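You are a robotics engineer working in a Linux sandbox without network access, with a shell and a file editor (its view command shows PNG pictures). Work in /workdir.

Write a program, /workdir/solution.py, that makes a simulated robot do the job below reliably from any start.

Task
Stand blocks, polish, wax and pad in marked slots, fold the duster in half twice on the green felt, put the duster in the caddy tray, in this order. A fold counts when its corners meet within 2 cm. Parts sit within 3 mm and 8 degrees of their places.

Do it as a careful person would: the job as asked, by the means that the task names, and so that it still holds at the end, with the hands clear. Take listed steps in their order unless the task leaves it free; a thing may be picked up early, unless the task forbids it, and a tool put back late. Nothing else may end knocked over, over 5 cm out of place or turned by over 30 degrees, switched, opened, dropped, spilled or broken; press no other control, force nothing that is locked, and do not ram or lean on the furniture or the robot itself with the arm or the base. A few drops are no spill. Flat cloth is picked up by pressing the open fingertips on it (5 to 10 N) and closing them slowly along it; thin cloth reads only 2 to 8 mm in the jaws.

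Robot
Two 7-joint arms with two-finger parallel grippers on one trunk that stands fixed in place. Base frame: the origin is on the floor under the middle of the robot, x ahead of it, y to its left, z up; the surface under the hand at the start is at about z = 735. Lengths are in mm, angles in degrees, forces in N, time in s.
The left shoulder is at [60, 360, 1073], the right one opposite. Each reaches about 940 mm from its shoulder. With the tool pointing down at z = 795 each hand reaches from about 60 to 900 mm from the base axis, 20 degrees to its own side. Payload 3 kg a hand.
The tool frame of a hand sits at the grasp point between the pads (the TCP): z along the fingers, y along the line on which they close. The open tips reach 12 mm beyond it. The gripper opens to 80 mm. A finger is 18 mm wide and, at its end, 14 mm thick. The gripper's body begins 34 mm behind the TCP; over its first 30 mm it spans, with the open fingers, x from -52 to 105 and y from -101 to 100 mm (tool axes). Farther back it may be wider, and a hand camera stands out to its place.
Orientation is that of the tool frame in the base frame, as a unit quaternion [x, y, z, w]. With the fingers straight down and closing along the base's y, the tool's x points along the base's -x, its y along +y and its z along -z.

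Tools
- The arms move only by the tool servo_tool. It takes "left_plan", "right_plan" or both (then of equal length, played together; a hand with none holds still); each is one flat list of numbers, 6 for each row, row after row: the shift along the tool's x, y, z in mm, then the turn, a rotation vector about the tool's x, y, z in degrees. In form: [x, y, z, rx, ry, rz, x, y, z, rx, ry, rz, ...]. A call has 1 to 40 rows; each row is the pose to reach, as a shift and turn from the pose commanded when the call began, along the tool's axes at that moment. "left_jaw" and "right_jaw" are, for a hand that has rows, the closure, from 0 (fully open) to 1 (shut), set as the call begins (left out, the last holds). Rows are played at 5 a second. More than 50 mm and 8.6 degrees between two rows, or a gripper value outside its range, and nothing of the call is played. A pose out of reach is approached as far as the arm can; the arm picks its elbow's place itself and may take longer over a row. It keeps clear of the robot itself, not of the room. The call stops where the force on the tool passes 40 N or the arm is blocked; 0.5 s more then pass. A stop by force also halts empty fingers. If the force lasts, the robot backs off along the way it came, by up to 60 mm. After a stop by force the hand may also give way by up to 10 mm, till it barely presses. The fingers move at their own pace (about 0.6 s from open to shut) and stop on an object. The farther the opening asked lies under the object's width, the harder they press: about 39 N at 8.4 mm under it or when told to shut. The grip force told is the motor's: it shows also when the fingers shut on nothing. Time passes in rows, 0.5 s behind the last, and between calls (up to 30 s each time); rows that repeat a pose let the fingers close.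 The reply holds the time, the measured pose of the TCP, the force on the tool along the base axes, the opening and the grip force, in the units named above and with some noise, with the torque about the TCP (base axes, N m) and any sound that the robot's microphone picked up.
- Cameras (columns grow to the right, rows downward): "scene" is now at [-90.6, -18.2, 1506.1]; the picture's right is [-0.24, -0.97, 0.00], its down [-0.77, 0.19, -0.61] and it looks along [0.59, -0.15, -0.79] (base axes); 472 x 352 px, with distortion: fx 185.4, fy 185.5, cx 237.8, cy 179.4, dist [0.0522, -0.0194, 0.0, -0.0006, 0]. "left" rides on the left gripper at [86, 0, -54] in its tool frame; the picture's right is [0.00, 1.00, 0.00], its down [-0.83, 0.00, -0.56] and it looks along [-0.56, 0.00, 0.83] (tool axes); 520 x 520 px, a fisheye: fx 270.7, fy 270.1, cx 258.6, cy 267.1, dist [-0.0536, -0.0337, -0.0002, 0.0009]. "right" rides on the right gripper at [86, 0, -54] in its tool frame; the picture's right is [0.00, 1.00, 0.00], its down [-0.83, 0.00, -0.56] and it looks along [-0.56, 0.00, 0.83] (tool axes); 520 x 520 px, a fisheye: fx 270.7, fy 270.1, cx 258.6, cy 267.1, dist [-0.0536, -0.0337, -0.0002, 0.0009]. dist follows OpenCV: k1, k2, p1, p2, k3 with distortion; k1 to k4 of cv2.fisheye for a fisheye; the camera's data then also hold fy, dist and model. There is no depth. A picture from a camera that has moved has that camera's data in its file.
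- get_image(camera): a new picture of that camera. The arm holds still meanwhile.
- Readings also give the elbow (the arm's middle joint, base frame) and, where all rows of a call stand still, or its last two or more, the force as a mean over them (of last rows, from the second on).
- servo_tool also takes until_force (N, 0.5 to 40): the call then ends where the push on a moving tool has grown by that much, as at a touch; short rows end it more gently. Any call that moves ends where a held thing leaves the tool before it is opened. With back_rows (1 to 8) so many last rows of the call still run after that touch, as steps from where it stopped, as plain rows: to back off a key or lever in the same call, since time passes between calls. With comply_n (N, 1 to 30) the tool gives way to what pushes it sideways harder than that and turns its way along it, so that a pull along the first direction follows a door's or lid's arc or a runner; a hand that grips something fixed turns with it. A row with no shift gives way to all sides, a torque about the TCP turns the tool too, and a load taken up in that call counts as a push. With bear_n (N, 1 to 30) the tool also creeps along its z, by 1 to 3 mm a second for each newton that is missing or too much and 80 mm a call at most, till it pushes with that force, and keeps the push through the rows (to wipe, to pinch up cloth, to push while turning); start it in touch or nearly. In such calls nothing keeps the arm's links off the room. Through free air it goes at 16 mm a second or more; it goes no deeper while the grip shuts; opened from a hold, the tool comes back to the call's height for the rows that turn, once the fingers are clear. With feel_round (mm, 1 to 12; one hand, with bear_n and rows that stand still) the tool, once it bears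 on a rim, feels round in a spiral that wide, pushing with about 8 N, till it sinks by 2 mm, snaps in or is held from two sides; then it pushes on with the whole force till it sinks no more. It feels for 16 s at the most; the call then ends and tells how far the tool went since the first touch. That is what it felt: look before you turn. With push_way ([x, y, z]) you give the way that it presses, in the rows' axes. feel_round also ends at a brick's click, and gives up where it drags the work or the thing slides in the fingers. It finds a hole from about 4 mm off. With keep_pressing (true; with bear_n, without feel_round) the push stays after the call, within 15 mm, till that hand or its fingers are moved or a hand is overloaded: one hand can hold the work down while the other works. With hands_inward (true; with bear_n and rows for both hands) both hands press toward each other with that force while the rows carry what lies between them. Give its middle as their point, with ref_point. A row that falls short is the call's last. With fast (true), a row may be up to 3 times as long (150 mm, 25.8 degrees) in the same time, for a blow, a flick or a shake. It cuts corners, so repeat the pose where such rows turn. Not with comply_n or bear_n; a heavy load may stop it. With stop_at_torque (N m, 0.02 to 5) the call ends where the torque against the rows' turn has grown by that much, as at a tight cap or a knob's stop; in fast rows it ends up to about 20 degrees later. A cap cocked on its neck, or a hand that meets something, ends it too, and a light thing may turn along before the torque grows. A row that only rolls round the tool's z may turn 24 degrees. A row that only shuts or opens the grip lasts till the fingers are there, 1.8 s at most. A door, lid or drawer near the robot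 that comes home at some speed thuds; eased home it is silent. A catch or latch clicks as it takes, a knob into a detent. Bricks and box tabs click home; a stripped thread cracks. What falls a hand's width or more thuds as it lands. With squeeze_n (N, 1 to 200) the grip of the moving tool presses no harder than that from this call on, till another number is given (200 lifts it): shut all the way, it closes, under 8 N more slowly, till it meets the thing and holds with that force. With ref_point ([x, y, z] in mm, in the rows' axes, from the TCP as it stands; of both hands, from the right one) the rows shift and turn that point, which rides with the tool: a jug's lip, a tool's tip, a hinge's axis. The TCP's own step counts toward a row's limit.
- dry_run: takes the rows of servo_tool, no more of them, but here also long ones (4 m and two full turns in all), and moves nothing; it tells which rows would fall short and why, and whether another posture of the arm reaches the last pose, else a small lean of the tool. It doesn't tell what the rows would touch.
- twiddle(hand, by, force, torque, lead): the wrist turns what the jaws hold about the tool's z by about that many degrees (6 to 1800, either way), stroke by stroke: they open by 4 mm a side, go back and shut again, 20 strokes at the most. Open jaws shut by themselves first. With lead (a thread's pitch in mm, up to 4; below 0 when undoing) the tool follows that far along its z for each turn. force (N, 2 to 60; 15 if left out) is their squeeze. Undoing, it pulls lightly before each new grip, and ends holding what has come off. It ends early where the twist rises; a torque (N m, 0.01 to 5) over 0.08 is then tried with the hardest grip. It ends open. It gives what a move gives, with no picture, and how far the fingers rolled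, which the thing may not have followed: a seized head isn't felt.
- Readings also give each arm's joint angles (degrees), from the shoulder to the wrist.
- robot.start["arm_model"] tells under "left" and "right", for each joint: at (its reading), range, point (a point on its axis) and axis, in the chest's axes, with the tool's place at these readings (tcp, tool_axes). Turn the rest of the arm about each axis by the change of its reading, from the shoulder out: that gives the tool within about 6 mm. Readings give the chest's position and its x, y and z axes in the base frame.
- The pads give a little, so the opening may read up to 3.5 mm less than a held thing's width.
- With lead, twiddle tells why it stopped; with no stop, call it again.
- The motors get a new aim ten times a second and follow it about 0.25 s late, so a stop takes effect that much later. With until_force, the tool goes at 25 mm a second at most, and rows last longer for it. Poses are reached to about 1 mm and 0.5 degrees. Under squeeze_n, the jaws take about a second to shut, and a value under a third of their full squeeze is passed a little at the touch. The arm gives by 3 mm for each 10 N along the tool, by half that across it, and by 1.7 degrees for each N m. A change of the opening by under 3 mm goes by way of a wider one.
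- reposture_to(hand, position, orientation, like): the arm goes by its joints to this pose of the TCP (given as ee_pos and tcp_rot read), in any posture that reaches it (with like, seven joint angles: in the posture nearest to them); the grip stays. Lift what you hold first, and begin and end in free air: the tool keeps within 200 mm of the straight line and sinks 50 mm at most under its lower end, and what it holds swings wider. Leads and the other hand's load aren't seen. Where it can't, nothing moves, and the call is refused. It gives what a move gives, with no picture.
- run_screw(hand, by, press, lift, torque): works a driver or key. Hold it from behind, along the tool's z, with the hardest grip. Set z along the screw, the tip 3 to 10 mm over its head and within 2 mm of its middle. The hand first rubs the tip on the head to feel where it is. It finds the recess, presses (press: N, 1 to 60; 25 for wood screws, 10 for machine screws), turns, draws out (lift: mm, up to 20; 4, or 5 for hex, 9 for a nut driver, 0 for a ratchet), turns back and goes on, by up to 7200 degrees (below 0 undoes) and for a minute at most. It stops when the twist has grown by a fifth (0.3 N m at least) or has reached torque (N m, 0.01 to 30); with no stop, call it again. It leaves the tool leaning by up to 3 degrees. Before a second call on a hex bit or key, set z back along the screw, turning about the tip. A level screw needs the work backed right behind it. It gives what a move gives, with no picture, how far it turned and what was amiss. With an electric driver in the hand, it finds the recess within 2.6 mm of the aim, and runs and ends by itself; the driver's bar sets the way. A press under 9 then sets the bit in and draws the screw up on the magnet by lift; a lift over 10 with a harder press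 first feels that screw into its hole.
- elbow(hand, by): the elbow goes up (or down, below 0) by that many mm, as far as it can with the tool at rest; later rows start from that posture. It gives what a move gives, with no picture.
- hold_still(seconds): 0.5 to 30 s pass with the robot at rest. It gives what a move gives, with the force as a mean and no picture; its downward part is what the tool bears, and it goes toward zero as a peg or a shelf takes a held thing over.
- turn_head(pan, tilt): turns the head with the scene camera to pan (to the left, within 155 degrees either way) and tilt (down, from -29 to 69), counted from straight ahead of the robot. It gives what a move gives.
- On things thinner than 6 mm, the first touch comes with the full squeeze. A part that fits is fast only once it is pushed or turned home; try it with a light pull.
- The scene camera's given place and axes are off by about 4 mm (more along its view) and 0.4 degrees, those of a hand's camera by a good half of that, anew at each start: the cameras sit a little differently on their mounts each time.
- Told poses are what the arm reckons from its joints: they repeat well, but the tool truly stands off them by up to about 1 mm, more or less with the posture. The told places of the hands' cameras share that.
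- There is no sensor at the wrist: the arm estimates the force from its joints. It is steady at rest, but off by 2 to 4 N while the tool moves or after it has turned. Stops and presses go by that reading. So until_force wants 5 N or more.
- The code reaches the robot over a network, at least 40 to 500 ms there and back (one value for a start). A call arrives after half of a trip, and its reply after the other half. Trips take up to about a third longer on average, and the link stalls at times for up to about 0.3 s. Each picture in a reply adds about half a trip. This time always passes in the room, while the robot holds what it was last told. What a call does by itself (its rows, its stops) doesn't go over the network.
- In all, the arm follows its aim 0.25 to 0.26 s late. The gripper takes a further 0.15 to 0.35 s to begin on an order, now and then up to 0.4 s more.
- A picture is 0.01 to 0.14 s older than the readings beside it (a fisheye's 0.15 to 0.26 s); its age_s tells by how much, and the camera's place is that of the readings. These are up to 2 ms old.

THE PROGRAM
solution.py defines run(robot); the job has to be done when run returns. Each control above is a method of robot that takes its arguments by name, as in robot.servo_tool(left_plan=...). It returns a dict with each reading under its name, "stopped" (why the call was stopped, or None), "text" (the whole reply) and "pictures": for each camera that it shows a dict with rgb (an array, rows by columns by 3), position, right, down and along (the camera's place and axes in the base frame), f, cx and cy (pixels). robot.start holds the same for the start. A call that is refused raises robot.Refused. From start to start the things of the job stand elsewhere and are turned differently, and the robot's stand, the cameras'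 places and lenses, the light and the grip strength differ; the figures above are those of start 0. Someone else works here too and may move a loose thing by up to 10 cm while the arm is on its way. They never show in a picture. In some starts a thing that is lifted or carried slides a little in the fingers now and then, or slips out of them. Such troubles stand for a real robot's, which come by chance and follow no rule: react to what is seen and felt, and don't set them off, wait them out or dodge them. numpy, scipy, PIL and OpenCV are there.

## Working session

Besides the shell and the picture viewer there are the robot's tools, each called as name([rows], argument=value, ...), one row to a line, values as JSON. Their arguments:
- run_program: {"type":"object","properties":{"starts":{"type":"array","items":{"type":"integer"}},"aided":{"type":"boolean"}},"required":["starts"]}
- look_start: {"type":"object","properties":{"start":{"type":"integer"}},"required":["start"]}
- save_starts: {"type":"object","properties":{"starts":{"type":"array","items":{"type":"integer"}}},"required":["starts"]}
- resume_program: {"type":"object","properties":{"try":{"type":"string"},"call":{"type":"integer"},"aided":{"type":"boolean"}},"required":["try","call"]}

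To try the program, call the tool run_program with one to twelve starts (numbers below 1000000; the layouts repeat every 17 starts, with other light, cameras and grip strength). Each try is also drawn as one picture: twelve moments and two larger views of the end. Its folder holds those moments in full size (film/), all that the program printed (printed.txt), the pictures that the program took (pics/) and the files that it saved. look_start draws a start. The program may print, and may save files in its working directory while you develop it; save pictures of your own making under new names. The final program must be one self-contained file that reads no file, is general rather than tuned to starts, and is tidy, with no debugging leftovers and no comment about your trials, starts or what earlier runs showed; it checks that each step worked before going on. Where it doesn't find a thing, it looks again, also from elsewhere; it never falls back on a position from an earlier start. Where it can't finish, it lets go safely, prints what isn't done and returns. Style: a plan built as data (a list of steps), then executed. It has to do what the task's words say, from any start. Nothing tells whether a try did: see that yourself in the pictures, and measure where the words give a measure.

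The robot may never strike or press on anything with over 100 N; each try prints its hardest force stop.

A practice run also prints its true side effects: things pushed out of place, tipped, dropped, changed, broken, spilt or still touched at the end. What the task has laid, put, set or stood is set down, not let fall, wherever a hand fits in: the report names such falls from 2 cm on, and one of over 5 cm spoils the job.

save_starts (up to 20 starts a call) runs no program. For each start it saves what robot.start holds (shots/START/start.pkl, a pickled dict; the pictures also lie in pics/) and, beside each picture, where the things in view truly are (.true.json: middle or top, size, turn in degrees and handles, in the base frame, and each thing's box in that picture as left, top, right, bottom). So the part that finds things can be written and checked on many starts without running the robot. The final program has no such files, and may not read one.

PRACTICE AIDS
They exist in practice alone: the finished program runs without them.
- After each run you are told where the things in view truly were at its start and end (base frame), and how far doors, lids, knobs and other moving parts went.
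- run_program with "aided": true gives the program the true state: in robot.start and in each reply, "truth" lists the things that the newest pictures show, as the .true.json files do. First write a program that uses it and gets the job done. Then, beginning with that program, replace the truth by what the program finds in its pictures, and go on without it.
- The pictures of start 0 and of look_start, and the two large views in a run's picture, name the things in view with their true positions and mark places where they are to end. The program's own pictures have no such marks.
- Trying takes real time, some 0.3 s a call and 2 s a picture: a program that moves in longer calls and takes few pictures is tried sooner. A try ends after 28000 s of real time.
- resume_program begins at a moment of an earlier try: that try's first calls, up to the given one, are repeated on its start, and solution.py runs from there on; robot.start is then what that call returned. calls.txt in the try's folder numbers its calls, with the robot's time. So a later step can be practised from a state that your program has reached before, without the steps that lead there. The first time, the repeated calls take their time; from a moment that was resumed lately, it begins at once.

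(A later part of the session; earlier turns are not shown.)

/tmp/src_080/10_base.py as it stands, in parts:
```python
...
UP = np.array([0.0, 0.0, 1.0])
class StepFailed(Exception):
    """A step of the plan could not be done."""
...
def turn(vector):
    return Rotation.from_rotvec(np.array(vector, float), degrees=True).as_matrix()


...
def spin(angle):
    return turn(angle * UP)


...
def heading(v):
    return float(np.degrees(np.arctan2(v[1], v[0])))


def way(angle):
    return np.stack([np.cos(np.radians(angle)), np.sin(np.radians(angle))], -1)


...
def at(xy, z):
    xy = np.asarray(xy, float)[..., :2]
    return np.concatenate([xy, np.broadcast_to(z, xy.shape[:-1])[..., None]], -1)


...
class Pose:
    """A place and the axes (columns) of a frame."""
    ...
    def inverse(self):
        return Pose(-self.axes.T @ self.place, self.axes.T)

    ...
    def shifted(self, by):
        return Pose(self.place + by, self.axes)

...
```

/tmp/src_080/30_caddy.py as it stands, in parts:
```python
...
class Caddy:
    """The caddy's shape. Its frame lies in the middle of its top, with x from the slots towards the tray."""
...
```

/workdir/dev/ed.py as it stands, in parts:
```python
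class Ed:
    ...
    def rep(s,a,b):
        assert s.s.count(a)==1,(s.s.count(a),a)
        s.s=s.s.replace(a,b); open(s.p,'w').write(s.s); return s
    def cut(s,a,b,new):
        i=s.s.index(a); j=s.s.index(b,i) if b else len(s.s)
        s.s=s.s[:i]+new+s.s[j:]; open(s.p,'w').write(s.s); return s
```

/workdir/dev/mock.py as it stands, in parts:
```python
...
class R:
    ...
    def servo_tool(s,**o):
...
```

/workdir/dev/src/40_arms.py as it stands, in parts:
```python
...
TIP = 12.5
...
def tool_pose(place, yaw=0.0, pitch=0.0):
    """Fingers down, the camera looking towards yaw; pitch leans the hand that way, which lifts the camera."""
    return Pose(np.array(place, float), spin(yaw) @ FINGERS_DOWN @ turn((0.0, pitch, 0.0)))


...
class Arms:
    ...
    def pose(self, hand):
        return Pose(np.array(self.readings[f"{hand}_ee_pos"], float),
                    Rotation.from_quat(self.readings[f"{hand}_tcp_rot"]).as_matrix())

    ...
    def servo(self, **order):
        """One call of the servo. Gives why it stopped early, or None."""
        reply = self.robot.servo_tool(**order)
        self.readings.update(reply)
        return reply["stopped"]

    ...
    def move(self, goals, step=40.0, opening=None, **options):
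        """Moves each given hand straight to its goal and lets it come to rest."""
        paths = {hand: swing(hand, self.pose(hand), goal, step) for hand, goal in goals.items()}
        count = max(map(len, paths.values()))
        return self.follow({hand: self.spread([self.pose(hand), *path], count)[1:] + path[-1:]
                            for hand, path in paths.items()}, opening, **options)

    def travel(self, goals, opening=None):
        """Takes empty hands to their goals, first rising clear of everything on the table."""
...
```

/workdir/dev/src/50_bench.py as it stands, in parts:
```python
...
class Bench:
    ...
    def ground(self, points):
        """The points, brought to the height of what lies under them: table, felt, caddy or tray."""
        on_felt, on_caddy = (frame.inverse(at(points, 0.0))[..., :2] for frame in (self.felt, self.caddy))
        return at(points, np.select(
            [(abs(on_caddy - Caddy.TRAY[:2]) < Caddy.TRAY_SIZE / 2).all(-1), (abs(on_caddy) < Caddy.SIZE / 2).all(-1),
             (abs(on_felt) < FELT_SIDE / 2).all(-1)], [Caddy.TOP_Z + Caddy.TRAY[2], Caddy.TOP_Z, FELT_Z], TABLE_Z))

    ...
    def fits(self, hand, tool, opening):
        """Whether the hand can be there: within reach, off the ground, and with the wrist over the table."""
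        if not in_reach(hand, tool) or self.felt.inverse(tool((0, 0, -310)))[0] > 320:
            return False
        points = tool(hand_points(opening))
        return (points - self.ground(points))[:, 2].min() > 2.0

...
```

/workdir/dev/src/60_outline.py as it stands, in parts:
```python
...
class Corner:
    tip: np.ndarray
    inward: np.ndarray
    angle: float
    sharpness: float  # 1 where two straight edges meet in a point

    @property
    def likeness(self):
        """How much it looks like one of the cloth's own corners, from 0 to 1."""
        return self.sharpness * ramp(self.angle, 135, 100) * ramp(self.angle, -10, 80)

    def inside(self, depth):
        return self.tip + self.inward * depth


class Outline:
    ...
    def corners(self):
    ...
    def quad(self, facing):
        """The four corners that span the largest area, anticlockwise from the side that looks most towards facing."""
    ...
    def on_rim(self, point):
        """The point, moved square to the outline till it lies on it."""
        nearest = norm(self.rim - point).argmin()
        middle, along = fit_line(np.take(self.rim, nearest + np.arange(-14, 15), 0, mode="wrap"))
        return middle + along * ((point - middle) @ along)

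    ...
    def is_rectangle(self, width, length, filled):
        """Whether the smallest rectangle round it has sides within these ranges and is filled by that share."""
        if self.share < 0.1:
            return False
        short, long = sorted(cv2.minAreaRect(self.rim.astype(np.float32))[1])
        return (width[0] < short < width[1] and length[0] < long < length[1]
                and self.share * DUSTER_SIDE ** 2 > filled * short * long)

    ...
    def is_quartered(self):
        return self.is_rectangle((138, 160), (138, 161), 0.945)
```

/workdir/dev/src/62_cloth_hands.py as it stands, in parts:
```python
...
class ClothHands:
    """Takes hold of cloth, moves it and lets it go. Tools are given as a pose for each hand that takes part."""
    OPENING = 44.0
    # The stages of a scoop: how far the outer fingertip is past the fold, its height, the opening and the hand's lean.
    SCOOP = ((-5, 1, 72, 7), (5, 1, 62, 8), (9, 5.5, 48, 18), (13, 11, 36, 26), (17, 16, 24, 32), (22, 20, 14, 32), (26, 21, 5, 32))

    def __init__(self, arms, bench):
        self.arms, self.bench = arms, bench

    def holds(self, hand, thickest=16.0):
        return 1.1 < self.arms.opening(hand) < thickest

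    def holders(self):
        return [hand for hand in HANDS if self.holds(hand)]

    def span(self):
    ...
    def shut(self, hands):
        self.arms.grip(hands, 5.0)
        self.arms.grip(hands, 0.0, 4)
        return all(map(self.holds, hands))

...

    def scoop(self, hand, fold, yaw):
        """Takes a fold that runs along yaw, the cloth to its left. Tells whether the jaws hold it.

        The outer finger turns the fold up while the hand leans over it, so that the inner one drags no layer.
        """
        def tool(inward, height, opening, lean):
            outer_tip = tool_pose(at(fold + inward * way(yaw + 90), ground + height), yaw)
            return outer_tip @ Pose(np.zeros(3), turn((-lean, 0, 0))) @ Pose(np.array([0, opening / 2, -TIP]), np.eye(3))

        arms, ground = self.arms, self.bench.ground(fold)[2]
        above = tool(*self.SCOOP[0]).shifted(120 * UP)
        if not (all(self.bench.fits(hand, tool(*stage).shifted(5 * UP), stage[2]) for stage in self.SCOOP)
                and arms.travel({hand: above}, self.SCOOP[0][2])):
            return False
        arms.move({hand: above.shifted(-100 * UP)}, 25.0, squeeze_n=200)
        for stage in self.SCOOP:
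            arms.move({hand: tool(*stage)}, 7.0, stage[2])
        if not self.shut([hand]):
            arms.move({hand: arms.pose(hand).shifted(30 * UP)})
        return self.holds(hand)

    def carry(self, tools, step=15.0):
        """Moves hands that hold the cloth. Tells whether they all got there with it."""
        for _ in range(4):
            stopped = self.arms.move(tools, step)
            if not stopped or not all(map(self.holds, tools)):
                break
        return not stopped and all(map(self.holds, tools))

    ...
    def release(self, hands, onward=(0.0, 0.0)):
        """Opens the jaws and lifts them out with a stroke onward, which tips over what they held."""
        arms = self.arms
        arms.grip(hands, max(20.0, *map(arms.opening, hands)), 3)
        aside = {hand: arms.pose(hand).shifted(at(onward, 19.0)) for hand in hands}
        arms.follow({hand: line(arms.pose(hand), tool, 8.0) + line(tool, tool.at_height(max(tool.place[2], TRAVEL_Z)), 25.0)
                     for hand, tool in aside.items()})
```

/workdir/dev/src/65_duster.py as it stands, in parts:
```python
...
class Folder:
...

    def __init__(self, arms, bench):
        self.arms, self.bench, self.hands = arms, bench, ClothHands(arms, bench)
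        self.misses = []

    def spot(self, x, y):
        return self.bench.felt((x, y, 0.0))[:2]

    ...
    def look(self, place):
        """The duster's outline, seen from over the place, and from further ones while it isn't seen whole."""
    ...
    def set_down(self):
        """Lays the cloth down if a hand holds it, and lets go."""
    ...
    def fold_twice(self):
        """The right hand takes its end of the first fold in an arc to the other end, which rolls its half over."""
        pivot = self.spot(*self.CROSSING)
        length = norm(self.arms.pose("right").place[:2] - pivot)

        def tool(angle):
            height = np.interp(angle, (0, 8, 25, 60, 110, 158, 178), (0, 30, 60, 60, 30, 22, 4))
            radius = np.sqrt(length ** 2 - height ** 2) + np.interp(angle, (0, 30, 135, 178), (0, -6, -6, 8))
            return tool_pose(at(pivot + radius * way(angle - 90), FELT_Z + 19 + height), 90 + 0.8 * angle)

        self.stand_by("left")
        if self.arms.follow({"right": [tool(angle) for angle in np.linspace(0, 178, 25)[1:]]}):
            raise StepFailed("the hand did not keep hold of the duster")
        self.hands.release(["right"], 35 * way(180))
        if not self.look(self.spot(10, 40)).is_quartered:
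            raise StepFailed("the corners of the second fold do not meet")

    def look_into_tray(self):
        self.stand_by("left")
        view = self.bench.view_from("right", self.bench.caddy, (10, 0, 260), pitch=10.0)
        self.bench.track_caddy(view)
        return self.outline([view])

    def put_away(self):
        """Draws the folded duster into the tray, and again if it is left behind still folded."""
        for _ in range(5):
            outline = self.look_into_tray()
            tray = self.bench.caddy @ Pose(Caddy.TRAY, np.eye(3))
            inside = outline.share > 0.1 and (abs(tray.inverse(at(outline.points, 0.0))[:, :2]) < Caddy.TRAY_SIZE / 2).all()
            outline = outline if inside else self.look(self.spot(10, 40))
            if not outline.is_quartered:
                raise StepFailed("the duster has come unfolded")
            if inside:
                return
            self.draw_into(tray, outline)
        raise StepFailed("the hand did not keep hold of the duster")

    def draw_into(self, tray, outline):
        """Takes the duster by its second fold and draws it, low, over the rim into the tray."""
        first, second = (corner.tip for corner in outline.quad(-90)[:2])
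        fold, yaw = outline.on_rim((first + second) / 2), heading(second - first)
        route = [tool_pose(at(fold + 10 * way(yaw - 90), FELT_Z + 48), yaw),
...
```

```bash
cd /workdir/dev && python3 - <<'E'
from ed import Ed
e=Ed('src/62_cloth_hands.py')
e.cut("    # The stages of a scoop","    def __init__",'''    # The stages of a scoop: how far the outer fingertip is past the fold, its height, the opening and the hand's lean.
    SCOOP = ((-5, 1, 72, 7), (5, 1, 62, 8), (9, 5.5, 48, 18), (13, 11, 36, 26), (17, 16, 24, 32), (22, 20, 14, 32),
             (26, 21, 5, 32))

''')
e.cut("    def scoop(","    def carry(",'''    def scoop(self, hand, fold):
        """Takes a fold that runs along the x of that frame, the cloth towards its y. Tells whether the jaws hold it.

        The outer finger turns the fold up while the hand leans over it, so that the inner one drags no layer.
        """
        arms = self.arms
        stages = [(fold @ tool_pose((0, inward, height)) @ Pose(np.zeros(3), turn((-lean, 0, 0)))
                   @ Pose(np.array([0, opening / 2, -TIP]), np.eye(3)), opening)
                  for inward, height, opening, lean in self.SCOOP]
        start, widest = stages[0]
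        if not (all(self.bench.fits(hand, tool.shifted(5 * UP), opening) for tool, opening in stages)
                and arms.travel({hand: start.shifted(120 * UP)}, widest)):
            return False
        arms.move({hand: start.shifted(20 * UP)}, 25.0, squeeze_n=200)
        for tool, opening in stages:
            arms.move({hand: tool}, 7.0, opening)
        if not self.shut([hand]):
            arms.move({hand: arms.pose(hand).shifted(30 * UP)})
        return self.holds(hand)

''')
e=Ed('src/60_outline.py')
e.cut("    @property\n    def is_quartered",None,'''    def is_quartered(self, slack=0.0):
        sides = (140 - slack, 158 + slack)
        return self.is_rectangle(sides, sides, 0.955 - slack / 250)

    def right_edge(self):
        """The middle of the right edge, and its heading away from the robot."""
        first, second = (corner.tip for corner in self.quad(-90)[:2])
        return self.on_rim((first + second) / 2), heading(second - first)
''')
e=Ed('src/65_duster.py')
e.cut('''        if not self.look(self.spot(10, 40)).is_quartered:''',"    def look_into_tray",'''
    def square_up(self):
        """Draws the duster a little way by its second fold, which evens its layers, and checks its corners."""
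        for _ in range(3):
            outline = self.look(self.spot(10, 40))
            if not outline.is_quartered(slack=12.0):
                break
            fold = self.second_fold(outline)
            if self.draw(fold, [fold @ tool_pose((0, -35, 40)), fold @ tool_pose((0, -55, 23))]):
                break
        if not self.look(self.spot(10, 0)).is_quartered():
            raise StepFailed("the corners of the second fold do not meet")

    def second_fold(self, outline):
        middle, yaw = outline.right_edge()
        return Pose(self.bench.ground(middle), turn((0, 0, yaw)))

    def draw(self, fold, route, onward=(0.0, 0.0)):
        """Takes the duster by the fold, draws it low through the poses and lets go. Tells whether it came along."""
        hands, route = self.hands, [fold @ tool_pose((0, -10, 48)), *route]
        came = hands.scoop("right", fold) and all(hands.carry({"right": pose}, 14.0) for pose in route)
        if came:
            hands.release(["right"], onward)
        self.set_down()
        return came

''')
e.cut("    def put_away",None,'''    def put_away(self):
        """Draws the folded duster over the rim into the tray, and again if it is left behind still folded."""
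        for _ in range(5):
            outline = self.look_into_tray()
            tray = self.bench.caddy @ Pose(Caddy.TRAY, np.eye(3))
            offsets = tray.inverse(at(outline.points, 0.0))[:, :2]
            inside = outline.share > 0.1 and (abs(offsets) < Caddy.TRAY_SIZE / 2).all()
            outline = outline if inside else self.look(self.spot(10, 0))
            if not outline.is_quartered():
                raise StepFailed("the duster has come unfolded")
            if inside:
                return
            fold = self.second_fold(outline)
            route = [tray @ tool_pose((0, y, z)) for y, z in ((170, 59), (60, 59), (-10, 44), (-65, 21))
                     if y < tray.inverse(fold.place)[1] - 20]
            self.draw(fold, route, -20 * tray.axes[:2, 1])
        raise StepFailed("the hand did not keep hold of the duster")
''')
e.rep('''        self.hands.release(["right"], 35 * way(180))

    def square''','''        self.hands.release(["right"], 35 * way(180))
        self.square_up()

    def square''')
E
cat src/10_base.py src/40_arms.py
```

```text
"""Tidies a finishing bench: stands the parts in the caddy, folds the duster and lays it in the tray.

Lengths are in mm, angles in degrees and forces in N; places are in the robot's base frame.
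"""
import itertools
from collections.abc import Callable
from dataclasses import dataclass
from functools import cache, cached_property, partial

import cv2
import numpy as np
from scipy import ndimage
from scipy.optimize import linear_sum_assignment
from scipy.spatial.transform import Rotation

TABLE_Z = 735.0
FELT_Z = TABLE_Z + 2.0
FELT_SIDE = 370.0
UP = np.array([0.0, 0.0, 1.0])


class StepFailed(Exception):
    """A step of the plan could not be done."""


# ---------------------------------------------------------------- geometry

def turn(vector):
    return Rotation.from_rotvec(np.array(vector, float), degrees=True).as_matrix()


def turn_vector(matrix):
    return Rotation.from_matrix(matrix).as_rotvec(degrees=True)


def spin(angle):
    return turn(angle * UP)


def norm(v):
    return np.linalg.norm(v, axis=-1)


def unit(v):
    v = np.asarray(v, float)
    return v / (norm(v)[..., None] + 1e-9)


def heading(v):
    return float(np.degrees(np.arctan2(v[1], v[0])))


def way(angle):
    return np.stack([np.cos(np.radians(angle)), np.sin(np.radians(angle))], -1)


def across(v):
    return np.stack([-v[..., 1], v[..., 0]], -1)


def wrap(angle, period=360.0):
    return (angle + period / 2) % period - period / 2


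def at(xy, z):
    xy = np.asarray(xy, float)[..., :2]
    return np.concatenate([xy, np.broadcast_to(z, xy.shape[:-1])[..., None]], -1)


def grid(xs, ys):
    return np.stack(np.meshgrid(xs, ys, indexing="ij"), -1).astype(float)


def ramp(value, zero, one):
    return np.clip((value - zero) / (one - zero), 0.0, 1.0)


def box_distance(points, low, high):
    return norm(np.maximum(0.0, np.maximum(np.subtract(low, points), np.subtract(points, high))))


@dataclass
class Pose:
    """A place and the axes (columns) of a frame."""
    place: np.ndarray
    axes: np.ndarray

    def __call__(self, points):
        return np.asarray(points, float) @ self.axes.T + self.place

    def __matmul__(self, other):
        return Pose(self(other.place), self.axes @ other.axes)

    @property
    def inverse(self):
        return Pose(-self.axes.T @ self.place, self.axes.T)

    @property
    def tilt(self):
        return float(np.degrees(np.arccos(np.clip(self.axes[2, 2], -1.0, 1.0))))

    def shifted(self, by):
        return Pose(self.place + by, self.axes)

    def at_height(self, z):
        return Pose(at(self.place, z), self.axes)

    def nudged(self, change, frame=np.eye(3)):
        """Shifted by change[:3] and turned on the spot by change[3:], both along the axes of frame."""
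        return Pose(self.place + frame @ change[:3], turn(frame @ change[3:]) @ self.axes)

    def towards(self, other, share):
        twist = turn_vector(self.axes.T @ other.axes)
        return Pose(self.place + (other.place - self.place) * share, self.axes @ turn(twist * share))
# ---------------------------------------------------------------- the arms

HANDS = ("left", "right")
SIDE = {"left": 1.0, "right": -1.0}
OTHER = {"left": "right", "right": "left"}
SHOULDER = {hand: np.array([60.0, 360.0 * SIDE[hand], 1073.0]) for hand in HANDS}
CAMERA = np.array([86.0, 0.0, -54.0])
FINGERS_DOWN = np.diag([-1.0, 1.0, -1.0])
TIP = 12.5
FULLY_OPEN = 80.0
TRAVEL_Z = TABLE_Z + 135.0


def tool_pose(place, yaw=0.0, pitch=0.0):
    """Fingers down, the camera looking towards yaw; pitch leans the hand that way, which lifts the camera."""
    return Pose(np.array(place, float), spin(yaw) @ FINGERS_DOWN @ turn((0.0, pitch, 0.0)))


def camera_pose(eye, yaw=0.0, pitch=0.0):
    """The tool's pose that brings its camera to eye."""
    return tool_pose(eye, yaw, pitch) @ Pose(-CAMERA, np.eye(3))


def easy_yaw(hand, place):
    """The yaw in the middle of the wrist's range."""
    return heading(place - SHOULDER[hand]) - 45.0 * SIDE[hand]


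def yaw_of(hand, pose):
    """The tool's yaw, counted the way round that the wrist can go."""
    easy = easy_yaw(hand, pose.place)
    return easy + wrap(heading(pose.axes[:, 1]) - 90.0 - easy)


def stretch(hand, pose):
    """How far the wrist is from the shoulder."""
    flange = pose((0.0, 0.0, -207.0)) - SHOULDER[hand]
    return norm(flange - 88.0 * unit(flange - (flange @ pose.axes[:, 2]) * pose.axes[:, 2]))


def in_reach(hand, pose):
    return 210 < stretch(hand, pose) < 692 and abs(yaw_of(hand, pose) - easy_yaw(hand, pose.place)) < 152


def hand_boxes(opening):
    """The hand's shape in the tool's frame: the lowest and the highest corner of each of its boxes."""
    half = opening / 2
    return [((-9.5, -half - 14, -34), (9.5, half + 14, TIP)), ((-11, -half - 20, -34), (11, half + 20, -5)),
            ((-12, -half - 27, -34), (12, half + 27, -12)), ((-23, -102, -110), (23, 102, -34)),
            ((-50, -20, -110), (0, 20, -42)), ((0, -20, -90), (92, 20, -46)), ((0, -20, -90), (105, 20, -58)),
            ((-50, -95, -250), (50, 95, -105))]


@cache
def hand_points(opening):
    return np.vstack([list(itertools.product(*(np.linspace(a, b, int((b - a) / gap) + 2)
                                               for a, b, gap in zip(low, high, (16, 16, 80)))))
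                      for low, high in hand_boxes(opening)])


def hand_clearance(pose, opening, points):
    """The least distance between the points and a hand at the pose."""
    local = pose.inverse(points)
    return min(box_distance(local, *box).min(initial=100.0) for box in hand_boxes(opening))


def line(start, end, step=40.0, twist=8.0):
    """Poses from just after start to end, at most step and twist apart."""
    count = max(norm(end.place - start.place) / step, norm(turn_vector(start.axes.T @ end.axes)) / twist, 1)
    return [start.towards(end, share) for share in np.linspace(0, 1, int(np.ceil(count)) + 1)[1:]]


def swing(hand, start, end, step=40.0):
    """Like line, but turning the way round that the wrist can go."""
    first, last = yaw_of(hand, start), yaw_of(hand, end)
    unturned = Pose(end.place, spin(first - last) @ end.axes)
    lean = norm(turn_vector(start.axes.T @ unturned.axes))
    count = int(np.ceil(max(norm(end.place - start.place) / step, (abs(last - first) + lean) / 8.2, 1)))
    return [start.towards(unturned, share).nudged(np.r_[np.zeros(5), (last - first) * share])
            for share in np.linspace(0, 1, count + 1)[1:]]


class Arms:
    """Moves the hands by poses in the base frame and keeps the latest readings."""
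    ROWS = 40

    def __init__(self, robot):
        self.robot = robot
        self.readings = dict(robot.start)
        self.mount_error = {hand: np.zeros(6) for hand in HANDS}

    def pose(self, hand):
        return Pose(np.array(self.readings[f"{hand}_ee_pos"], float),
                    Rotation.from_quat(self.readings[f"{hand}_tcp_rot"]).as_matrix())

    def opening(self, hand):
        return float(self.readings[f"{hand}_width"])

    def view(self, camera, reply):
        picture = reply["pictures"][camera]
        if camera not in HANDS:
            return View(picture)
        return View(picture, self.pose(camera), self.opening(camera), self.mount_error[camera])

    def look(self, camera):
        return self.view(camera, self.robot.get_image(camera=camera))

    def servo(self, **order):
        """One call of the servo. Gives why it stopped early, or None."""
        reply = self.robot.servo_tool(**order)
        self.readings.update(reply)
        return reply["stopped"]

    def follow(self, paths, opening=None, **options):
        """Plays a list of poses for each given hand, all in the same time. Gives why it stopped early, or None."""
        paths = {hand: line(self.pose(hand), path[0], 48.0, 8.4) + path[1:] for hand, path in paths.items()}
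        count = max(map(len, paths.values()))
        paths = {hand: self.spread([self.pose(hand), *path], count) for hand, path in paths.items()}
        for first in range(0, count, self.ROWS):
            order = dict(options)
            for hand, path in paths.items():
                order[f"{hand}_plan"] = self.rows(*path[first:first + 1 + self.ROWS])
                if opening is not None:
                    order[f"{hand}_jaw"] = float(np.clip(1 - opening / FULLY_OPEN, 0.0, 1.0))
            stopped = self.servo(**order)
            if stopped:
                return stopped
        return None

    @staticmethod
    def rows(start, *path):
        return [float(n) for row in map(start.inverse.__matmul__, path) for n in (*row.place, *turn_vector(row.axes))]

    def can_reach(self, hand, goal):
        path = self.spread([self.pose(hand), *swing(hand, self.pose(hand), goal)], 12)
        return "every row is in reach" in self.robot.dry_run(**{f"{hand}_plan": self.rows(*path)})["text"]

    @staticmethod
    def spread(path, count):
        """The same path in count steps."""
        marks = np.linspace(0, len(path) - 1, count + 1)[:-1]
        return [path[int(mark)].towards(path[int(mark) + 1], mark % 1) for mark in marks] + path[-1:]

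    def move(self, goals, step=40.0, opening=None, **options):
        """Moves each given hand straight to its goal and lets it come to rest."""
        paths = {hand: swing(hand, self.pose(hand), goal, step) for hand, goal in goals.items()}
        count = max(map(len, paths.values()))
        return self.follow({hand: self.spread([self.pose(hand), *path], count)[1:] + path[-1:]
                            for hand, path in paths.items()}, opening, **options)

    def travel(self, goals, opening=None):
        """Takes empty hands to their goals, first rising clear of everything on the table."""
        low = {hand: self.pose(hand).at_height(TRAVEL_Z) for hand in goals if self.pose(hand).place[2] < TRAVEL_Z - 5}
        if low:
            self.move(low)
        for _ in range(2):
            self.move(goals, 45.0, opening)
            short = [hand for hand, goal in goals.items() if not self.is_at(hand, goal)]
            if not short:
                return True
            for hand in short:
                self.unwind(hand)
        return False

    def is_at(self, hand, goal):
        off = goal.inverse @ self.pose(hand)
        return norm(off.place) < 8.0 and norm(turn_vector(off.axes)) < 3.0

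    def touch(self, hand, goal, force=7.0, step=5.0):
        """Moves slowly towards the goal; tells whether the hand met something on the way."""
        return bool(self.follow({hand: line(self.pose(hand), goal, step)}, until_force=force))

    def grip(self, hands, opening, rows=1, **options):
        return self.follow({hand: [self.pose(hand)] * rows for hand in hands}, opening, **options)

    def let_go(self, hand):
        """Sets down whatever the jaws hold, opens them and lifts the hand clear. Gives the height of the release."""
        if self.opening(hand) > 0.8 and self.readings[f"{hand}_grip_force"] > 2.0:
            self.touch(hand, self.pose(hand).at_height(TABLE_Z + TIP), 6.0)
            self.grip([hand], self.opening(hand) + 22.0)
        height = self.pose(hand).place[2]
        self.move({hand: self.pose(hand).at_height(max(height, TRAVEL_Z))}, 20.0)
        return height

    def trim(self, hand, goal):
        """Brings the hand to the goal as nearly as its joints allow."""
        for _ in range(5):
            self.move({hand: goal}, 10.0)
            off = self.pose(hand).place - goal.place
            if norm(off[:2]) < 0.3 and abs(off[2]) < 1.0:
                return

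    def unwind(self, hand, goal=None):
        """Brings an empty arm back into its plain posture, elbow up, high over the table."""
        if self.pose(hand).place[2] < TABLE_Z + 240:
            self.move({hand: self.pose(hand).at_height(TABLE_Z + 270)})
        goal = goal or tool_pose(at(SHOULDER[hand] + (400, 0, 0), TABLE_Z + 290))
        try:
            self.readings.update(self.robot.reposture_to(
                hand=hand, position=goal.place.tolist(), like=[0, -15, 0, 140, 0, 55, 0],
                orientation=Rotation.from_matrix(goal.axes).as_quat().tolist()))
        except self.robot.Refused as refusal:
            print(f"The {hand} arm keeps its posture: {refusal}")

    def ease(self, hand, goal=None):
        """Unwinds an empty arm if its upper arm has rolled far."""
        if abs(self.readings[f"{hand}_joint angles"][2]) > 48.0:
            self.unwind(hand, goal)

    def park(self, *hands):
        """Takes hands to their own sides, out of each other's way and clear of the work."""
        goals = {hand: tool_pose((420.0, 540.0 * SIDE[hand], TABLE_Z + 270)) for hand in hands}
        away = {hand: goal for hand, goal in goals.items() if not self.is_at(hand, goal)}
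        if away:
            self.travel(away)

    def make_room_for(self, hand):
        if self.pose(OTHER[hand]).place[1] * SIDE[hand] > (-250.0 if hand == "left" else -500.0):
            self.park(OTHER[hand])
        self.ease(hand)
```

```bash
cd /workdir/dev && cat src/55_stand.py
```

```text
# ---------------------------------------------------------------- standing the parts in the caddy

@dataclass
class Grasp:
    hand: str
    hold: Pose      # the tool in the part's frame
    width: float
    final: bool     # whether the part can go into its slot held like this

    @property
    def opening(self):
        return self.width + 14.0


class Stander:
    """Stands parts in their slots. Only the right hand reaches those; other grasps bring a part to the felt first."""

    def __init__(self, arms, bench):
        self.arms, self.bench = arms, bench
        self.misses = []

    def stand(self, parts):
        """Stands the parts in their slots, the handiest first."""
        bench = self.bench
        for _ in range(8 + 5 * len(parts)):
            loose = [part for part in parts if not bench.is_seated(part)]
            unplaced = set(PARTS) - set(bench.poses)
            if not loose:
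                return
            if unplaced.issuperset(loose) or unplaced - bench.unseen:
                bench.survey()
                if not any(part in bench.poses for part in loose):
                    raise StepFailed(f"the {loose[0].name} is nowhere to be seen")
                continue
            for block in set(BLOCKS).intersection(bench.poses) - bench.ends_known:
                if bench.poses[block].tilt > 45:
                    bench.tell_ends(block)
            part, grasp = self.next_move([part for part in loose if part in bench.poses])
            if not grasp:
                self.nudge(part)
            elif self.pick(part, grasp):
                if part in loose and grasp.final:
                    self.insert(part, grasp)
                else:
                    self.set_aside(part, grasp)
        loose = [part.name for part in parts if not bench.is_seated(part)]
        if loose:
            raise StepFailed(f"the {loose[0]} would not go into its slot")

    def next_move(self, wanted):
        """A wanted part and a grasp for it or, where all are hemmed in, a neighbour to take out of the way."""
        bench = self.bench
        rated = [(merit - 0.03 * bench.slots[part.name][1], part, grasp)
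                 for part in wanted for merit, grasp in self.grasps(part)]
        for part, pose in ({} if rated else bench.poses).items():
            distance = min(norm(pose.place - bench.poses[other].place) for other in wanted)
            if distance < 170 and not bench.is_seated(part):
                rated += [(merit - 0.3 * distance, part, grasp) for merit, grasp in self.grasps(part)]
        return max(rated, key=lambda move: move[0], default=(0, wanted[0], None))[1:]

    @staticmethod
    def holds(part, fallen, lean):
        """Poses of the tool on a part, each with the width between the jaws, whether it suits the slot, and a merit."""
        for yaw in range(0, 360, 90 if part in BLOCKS else 10):
            depth, width = part.SIZE[:2][::-1 if yaw % 180 else 1] if part in BLOCKS else (part.width, part.width)
            for slant, higher in itertools.product({0, lean, -28, 28}, (0, 6)):
                yield (tool_pose((part.grip_height + higher) * UP, yaw, slant), width, slant == lean,
                       -higher - 12 * (abs(slant) > lean))
            # A fallen part is taken above its middle, so that the fingertips stay off the table.
            for slant, merit in {-38: -3, -46: -2, 54: -5, -90: -25, 90: -25}.items() if fallen else ():
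                upwards = np.sign(slant) * way(yaw)
                over = 9.0 if part in BLOCKS else 5.5
                yield tool_pose(at(over * upwards, part.grip_height - 1), yaw, slant), width, False, merit
                if abs(slant) == 90 and not part.cap:
                    shallow = tool_pose(at((depth / 2 + 1) * upwards, part.middle), yaw, slant)
                    yield shallow @ Pose(np.zeros(3), spin(90)), part.length, False, -34
                    if part in BLOCKS:
                        yield shallow, width, False, -32

    def grasps(self, part):
        """The ways to take the part as it stands or lies, each with its merit."""
        bench, pose, others = self.bench, self.levelled(part, self.bench.poses[part]), self.bench.others(part)
        # Over a slot close to the shoulder the hand has to lean away from the robot.
        lean = 12 if stretch("right", tool_pose(at(bench.seat(part).place, TRAVEL_Z))) < 235 else 0
        hands = HANDS if pose.place[1] > -150 else ["right"]
        for hold, width, suits, merit in self.holds(part, pose.tilt > 15, lean):
            tool = pose @ hold
            for hand in hands if tool.tilt > 122 else ():
                grasp = Grasp(hand, hold, width, suits and hand == "right" and width == part.width)
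                room = hand_clearance(tool, grasp.opening, others)
                if room > 3.0 and bench.fits(hand, tool, grasp.opening) and in_reach(hand, tool.at_height(TRAVEL_Z)):
                    twist = abs(yaw_of(hand, tool) - (90.0 if part not in BLOCKS and hand == "right" else 0.0))
                    missed = sum(hand == other and norm(tool.place - miss.place) < 15
                                 and norm(turn_vector(tool.axes.T @ miss.axes)) < 25 for other, miss in self.misses)
                    yield (merit + min(room, 14) + 0.5 * min(hand_clearance(tool, grasp.opening, bench.duster), 12)
                           + 9 * grasp.final - 0.012 * twist - 15 * missed
                           - 0.1 * max(abs(stretch(hand, tool) - 485) - 155, 0)), grasp

    def nudge(self, part):
        """Presses shut fingers on a part that no grasp has room for, and draws it away from what hems it in."""
        arms, bench = self.arms, self.bench
        hand = "right" if bench.poses[part].place[1] < 50 else "left"
        arms.make_room_for(hand)
        bench.recheck(part, bench.view_from(hand, Pose(at(bench.poses[part].place, TABLE_Z), np.eye(3)), (-50, 0, 230)))
        if part not in bench.poses or any(self.grasps(part)):
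            return
        points = bench.poses.pop(part)(part.skin)
        relief, outwards = bench.relief(), way(np.arange(0, 360, 15))
        hemmed = [(relief.top[relief.cells(points[:, :2] + 25 * out)] > points[:, 2] + 3).mean() for out in outwards]
        away = at(unit(1e-4 * (bench.felt.place - points[0])[:2] - hemmed @ outwards), 0.0)
        tool = tool_pose(at(points.mean(0), points[:, 2].max() + TIP + 12), wrap(heading(away) + 90, 180))
        if stretch(hand, tool) < 240:
            tool = tool.nudged(np.r_[0, 0, 0, 20 * across(unit((tool.place - SHOULDER[hand])[:2])), 0])
        if arms.travel({hand: tool.at_height(TRAVEL_Z)}, 0.4 * part.width) and not arms.touch(hand, tool):
            arms.grip([hand], None, 8, bear_n=4.0)
            arms.move({hand: arms.pose(hand).shifted(40 * away)}, 4.0, bear_n=4.0)
        arms.move({hand: arms.pose(hand).at_height(TRAVEL_Z)}, 20.0)

    @staticmethod
    def levelled(part, pose):
        """The pose with a slight tilt taken out, which a part at rest hasn't, and a round part's roll too."""
        if isinstance(part, Round) and pose.tilt > 15:
            pose = pose @ Pose(np.zeros(3), spin(heading(pose.axes[2])))
        nearest = pose.axes.T[abs(pose.axes[2]).argmax()]
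        error = np.degrees(np.cross(nearest * np.sign(nearest[2]), UP))
        middle = Pose(40 * UP, np.eye(3))
        return (pose @ middle).nudged(np.r_[0, 0, 0, error]) @ middle.inverse if norm(error) < 4 else pose

    def pick(self, part, grasp):
        """Looks at the part from close above, then takes it. Tells whether the hand holds it."""
        arms, bench, hand = self.arms, self.bench, grasp.hand
        arms.make_room_for(hand)
        planned = self.levelled(part, bench.poses[part]) @ grasp.hold
        self.misses.append((hand, planned))
        if not arms.travel({hand: planned.at_height(TRAVEL_Z)}, grasp.opening):
            return False
        known = set(bench.poses)
        bench.recheck_around(part, arms.look(hand))
        if set(bench.poses) != known:
            return False
        pose = self.levelled(part, bench.poses[part])
        tool = pose @ grasp.hold
        if (norm(tool.place - planned.place) > 12 or norm(turn_vector(tool.axes.T @ planned.axes)) > 15
                or hand_clearance(tool, grasp.opening, bench.others(part)) < 2.0):
            return False
        del bench.poses[part]
        way_out = UP - tool.axes[2, 1] * tool.axes[:, 1]
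        above = tool.shifted(way_out / way_out[2] * (pose(part.skin)[:, 2].max() + TIP + 12 - tool.place[2]))
        arms.move({hand: above.at_height(TRAVEL_Z - 5)})
        if not arms.follow({hand: line(arms.pose(hand), above, 5.0) + line(above, tool, 5.0)}, until_force=8.0):
            arms.grip([hand], 0.0, squeeze_n=part.squeeze)
            if abs(arms.opening(hand) - grasp.width + 1) < 3.5:
                grasp.hold = pose.inverse @ arms.pose(hand)
                self.misses.pop()
                return True
            arms.grip([hand], max(grasp.opening, arms.opening(hand) + 10))
        arms.move({hand: above.at_height(TRAVEL_Z)}, 20.0)
        return False

    def is_holding(self, grasp):
        return abs(self.arms.opening(grasp.hand) - grasp.width + 1) < 5.0

    def carry(self, part, grasp, goal):
        """Takes the held part over the goal (a pose of the tool), low and round things. Tells if it's still held."""
        arms, hand, relief = self.arms, grasp.hand, self.bench.relief()
        start = arms.pose(hand)
        turning = [start, *swing(hand, start, goal)]
        route = [Pose(place, np.eye(3)) for place in at(self.bench.route(relief, start.place, goal.place, 17.0), 0.0)]
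        count = max(len(turning), len(route)) - 1
        path = [Pose(there.place, turned.axes) for there, turned in zip(*(arms.spread(p, count) for p in (route, turning)))]
        points = np.vstack([grasp.hold.inverse(part.skin), hand_points(grasp.width) - 10 * UP])
        tops = relief.widened(12.0)
        tops += np.where(tops > FELT_Z + 2, 22.0, 14.0)
        heights = np.array([(tops[relief.cells(pose(points))] - pose(points)[:, 2]).max() for pose in path])
        heights = ndimage.maximum_filter1d(heights, 3)
        path = [pose.at_height((heights - 15.0 * abs(np.arange(count + 1) - i)).max()) for i, pose in enumerate(path)]
        stopped = arms.follow({hand: line(start, path[0], 17.0) + path[1:] + path[-1:]})
        if stopped and self.is_holding(grasp):
            arms.move({hand: arms.pose(hand).at_height(heights.max() + 20)}, 20.0)
            arms.move({hand: goal.at_height(heights.max() + 20)}, 20.0)
        if part.cap and abs(arms.opening(hand) - part.cap[0]) < 2.0 < grasp.width - part.cap[0]:
            grasp.width, grasp.hold = part.cap[0], grasp.hold.at_height(part.cap[1])
            return self.carry(part, grasp, goal)
        if not self.is_holding(grasp):
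            arms.let_go(hand)
            return False
        return True

    def measure_hold(self, part, grasp, view):
        """Corrects, from a picture, how the part sits in the jaws. Tells whether it was seen there."""
        def fitted(guess, sigma):
            pose, support = part.fit([view], [view.field], guess, sigma, view.tool.axes, (4, 3, 2.5),
                                     grasp.hold.place[2])
            return support * part.likeness([view], [view.field], pose)[0], pose

        fits = [fitted(view.tool @ grasp.hold.inverse, (1.5, 1, 0.5, 1, 2, 1.5))]
        if fits[0][0] < 0.7:
            shifts = at(grid(np.arange(-16, 17, 1.5), np.arange(-9, 25, 1.5)).reshape(-1, 2), 0.0)[:, (0, 2, 1)]
            shifts, leans = shifts @ view.tool.axes.T, np.arange(-24, 25, 3)
            leaning = [view.tool @ Pose(np.zeros(3), turn((0, lean, 0))) @ grasp.hold.inverse for lean in leans]
            scores = np.array([part.likeness([view], [view.field], pose, shifts) for pose in leaning])
            for i in {len(leans) // 2, *np.argsort(-scores.max(1))[:4]}:
                merit, pose = fitted(leaning[i].shifted(shifts[scores[i].argmax()]), (2, 1, 2, 1, 3, 1.5))
                fits.append((merit * (0.82 - abs(leans[i]) / 120), pose))
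        merit, pose = max(fits, key=lambda fit: fit[0])
        if merit > 0.12:
            # Distance along the line of sight is what a picture tells least well: small changes of it are dropped.
            sunk = view.tool.inverse(pose.place)[2] - grasp.hold.inverse.place[2]
            if abs(sunk) < 3.5:
                pose = pose.shifted(view.tool.axes @ (0.6, 0.0, -1.0) * sunk)
            grasp.hold = pose.inverse @ view.tool
        return merit > 0.12

    def tool_for(self, part, grasp, goal, yaw):
        """The tool's pose that brings the held part to the goal, with the part turned so as to come nearest to yaw."""
        off = wrap(yaw + 90.0 - heading((goal @ grasp.hold).axes[:, 1]))
        twist = off if isinstance(part, Round) else 180.0 * round(off / 180.0)
        return goal @ Pose(np.zeros(3), spin(twist)) @ grasp.hold

    def over_slot(self, part, grasp, gap):
        """The tool's pose at which the part's foot is that far over the rim of its slot."""
        yaw = heading(self.bench.caddy.axes[:, 0]) + (90.0 if isinstance(part, Round) else 0.0)
        return self.tool_for(part, grasp, self.bench.seat(part), yaw).shifted((Caddy.SLOT_DEPTH + gap) * UP)

    def sight(self, part, grasp):
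        """Measures the held part and the caddy in one picture. Tells whether both were seen."""
        view = self.arms.look(grasp.hand)
        return (self.measure_hold(part, grasp, view)
                and self.bench.track_caddy(view, [(view.tool @ grasp.hold.inverse)(part.skin)]))

    def insert(self, part, grasp):
        """Stands the held part in its slot or, failing that, on the felt."""
        arms, hand = self.arms, grasp.hand
        self.carry(part, grasp, self.over_slot(part, grasp, 0.0))
        for aside in ((0, 0), (0, 0), (1.0, 0.6), (-1.0, -0.6), (-0.7, 0.8), (0.7, -0.8)):
            if not self.line_up(part, grasp):
                break
            if self.try_slot(part, grasp, aside):
                self.leave_in_slot(part, grasp)
                return
            arms.move({hand: self.over_slot(part, grasp, 9.0)}, 15.0)
        if self.is_holding(grasp):
            self.set_aside(part, grasp)
            self.bench.poses.pop(part, None)
        else:
            arms.let_go(hand)

    def leave_in_slot(self, part, grasp):
        """Opens the jaws as far as the neighbours allow, lifts the hand off and looks at the result."""
        arms, hand, others = self.arms, grasp.hand, self.bench.others(part)
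        for height in (arms.pose(hand).place[2] + 14, TRAVEL_Z + 10):
            roomy = [more for more in (16, 22, 30) if hand_clearance(arms.pose(hand), grasp.width + more, others) > 2]
            arms.grip([hand], grasp.width + max(roomy, default=8))
            arms.move({hand: arms.pose(hand).at_height(height)}, 20.0)
        self.bench.check_seated(part, arms.look(hand))

    def line_up(self, part, grasp):
        """Brings the held part close over its slot by sight. Tells whether that worked."""
        arms, hand = self.arms, grasp.hand
        for _ in range(5):
            if not self.is_holding(grasp):
                break
            if not self.sight(part, grasp):
                arms.move({hand: arms.pose(hand).at_height(min(arms.pose(hand).place[2] + 60, TABLE_Z + 270))}, 20.0)
                continue
            goal = self.over_slot(part, grasp, 9.0)
            off = goal.place - arms.pose(hand).place
            if norm(off[:2]) < 3.5 and abs(off[2]) < 16.0:
                return True
            if norm(off[:2]) < 8.0 or self.carry(part, grasp, goal):
                arms.move({hand: goal}, 15.0)
        return False

    def try_slot(self, part, grasp, aside):
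        """Lowers the part, a little aside of where its slot was seen if asked. Tells whether it went in."""
        arms, hand = self.arms, grasp.hand

        def depth():
            return self.over_slot(part, grasp, 0.0).place[2] - arms.pose(hand).place[2]

        def sunk_to(goal):
            return arms.pose(hand).shifted((depth() - goal) * UP)

        arms.trim(hand, self.over_slot(part, grasp, 2.5) @ Pose(at(aside, 0.0), np.eye(3)))
        entered, home = sunk_to(3.5), Caddy.SLOT_DEPTH + 4.0
        arms.follow({hand: line(arms.pose(hand), entered, 1.5) + line(entered, sunk_to(home), 3.0)}, until_force=7.0)
        for force in (10.0, 14.0):
            if 3.0 < depth() < Caddy.SLOT_DEPTH - 2.0:
                arms.touch(hand, sunk_to(home), force, 3.0)
        if abs(depth()) < 4.0:
            grasp.hold = grasp.hold.shifted(-depth() * UP)
        return depth() > Caddy.SLOT_DEPTH - 9.0 and self.is_holding(grasp)

    def set_aside(self, part, grasp):
        """Stands the held part on a free spot of the felt; held from its side, it is laid there, top to the right."""
        arms, bench, hand = self.arms, self.bench, grasp.hand
        others = np.vstack([bench.duster, bench.others(), bench.caddy.place])
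        rests = [Pose(np.zeros(3), spin(yaw)) for yaw in range(-180, 180, 30)]
        if grasp.hold.tilt < 110:
            lying = tool_pose(np.zeros(3)) @ grasp.hold.inverse
            rests = [Pose(-lying(part.skin)[:, 2].min() * UP, spin(yaw - heading(lying.axes[:, 2]))) @ lying
                     for yaw in (-120, -90, -60, 90)]
        rated = []
        for spot in bench.felt(at(grid(np.arange(-120, 121, 30), np.arange(-90, 121, 30)).reshape(-1, 2), 0.0)):
            room = norm((others - spot)[:, :2]).min()
            for goal in (rest.shifted(spot) for rest in rests):
                tool, now = goal @ grasp.hold, arms.pose(hand)
                if 300 < stretch(hand, tool) < 660 and bench.fits(hand, tool, grasp.opening):
                    effort = abs(yaw_of(hand, tool) - yaw_of(hand, now)) + norm(spot - now.place)
                    rated.append((min(room, 110) + 4 * min(hand_clearance(tool, grasp.opening, others), 25)
                                  - 0.05 * effort, goal))
        rated.sort(key=lambda pair: -pair[0])
        goal = next((goal for _, goal in rated[:200:8] if arms.can_reach(hand, goal @ grasp.hold)), None)
        if not goal:
            self.misses.append((hand, arms.pose(hand)))
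            arms.let_go(hand)
        elif self.carry(part, grasp, goal @ grasp.hold):
            arms.move({hand: (goal @ grasp.hold).shifted(14 * UP)}, 15.0)
            if abs(arms.let_go(hand) - (goal @ grasp.hold).place[2]) < 5.0:
                bench.poses[part] = goal
```

```bash
cd /workdir/dev && python3 - <<'E'
from ed import Ed
Ed('src/65_duster.py').rep("turn((0, 0, yaw))","spin(yaw)")
Ed('src/40_arms.py').rep('''        """One call of the servo. Gives why it stopped early, or None."""
        reply = self.robot.servo_tool(**order)
''','''        """One call of the servo. Gives why it stopped early or was refused, or None."""
        try:
            reply = self.robot.servo_tool(**order)
        except self.robot.Refused as refusal:
            return str(refusal)
''')
E
python3 mock.py 1 2>&1 | tail -8; grep -n "is_quartered" *.py src/*.py | cut -c1-100; ./mk.sh dbg.py x_c.py
```

```text
ok spread the duster on the felt
ok fold the duster in half
failed fold the duster in half again the corners of the second fold do not meet
failed put the duster in the tray the duster has come unfolded
f5.py:15:            print(d[-11:],m[1],'worst',w,'rect',np.round(r),'fill %.3f'%(o.share*294**2/r[0
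src/60_outline.py:179:    def is_quartered(self, slack=0.0):
src/65_duster.py:242:            if not outline.is_quartered(slack=12.0):
src/65_duster.py:247:        if not self.look(self.spot(10, 0)).is_quartered():
src/65_duster.py:277:            if not outline.is_quartered():
2339 lines
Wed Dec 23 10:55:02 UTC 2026
```

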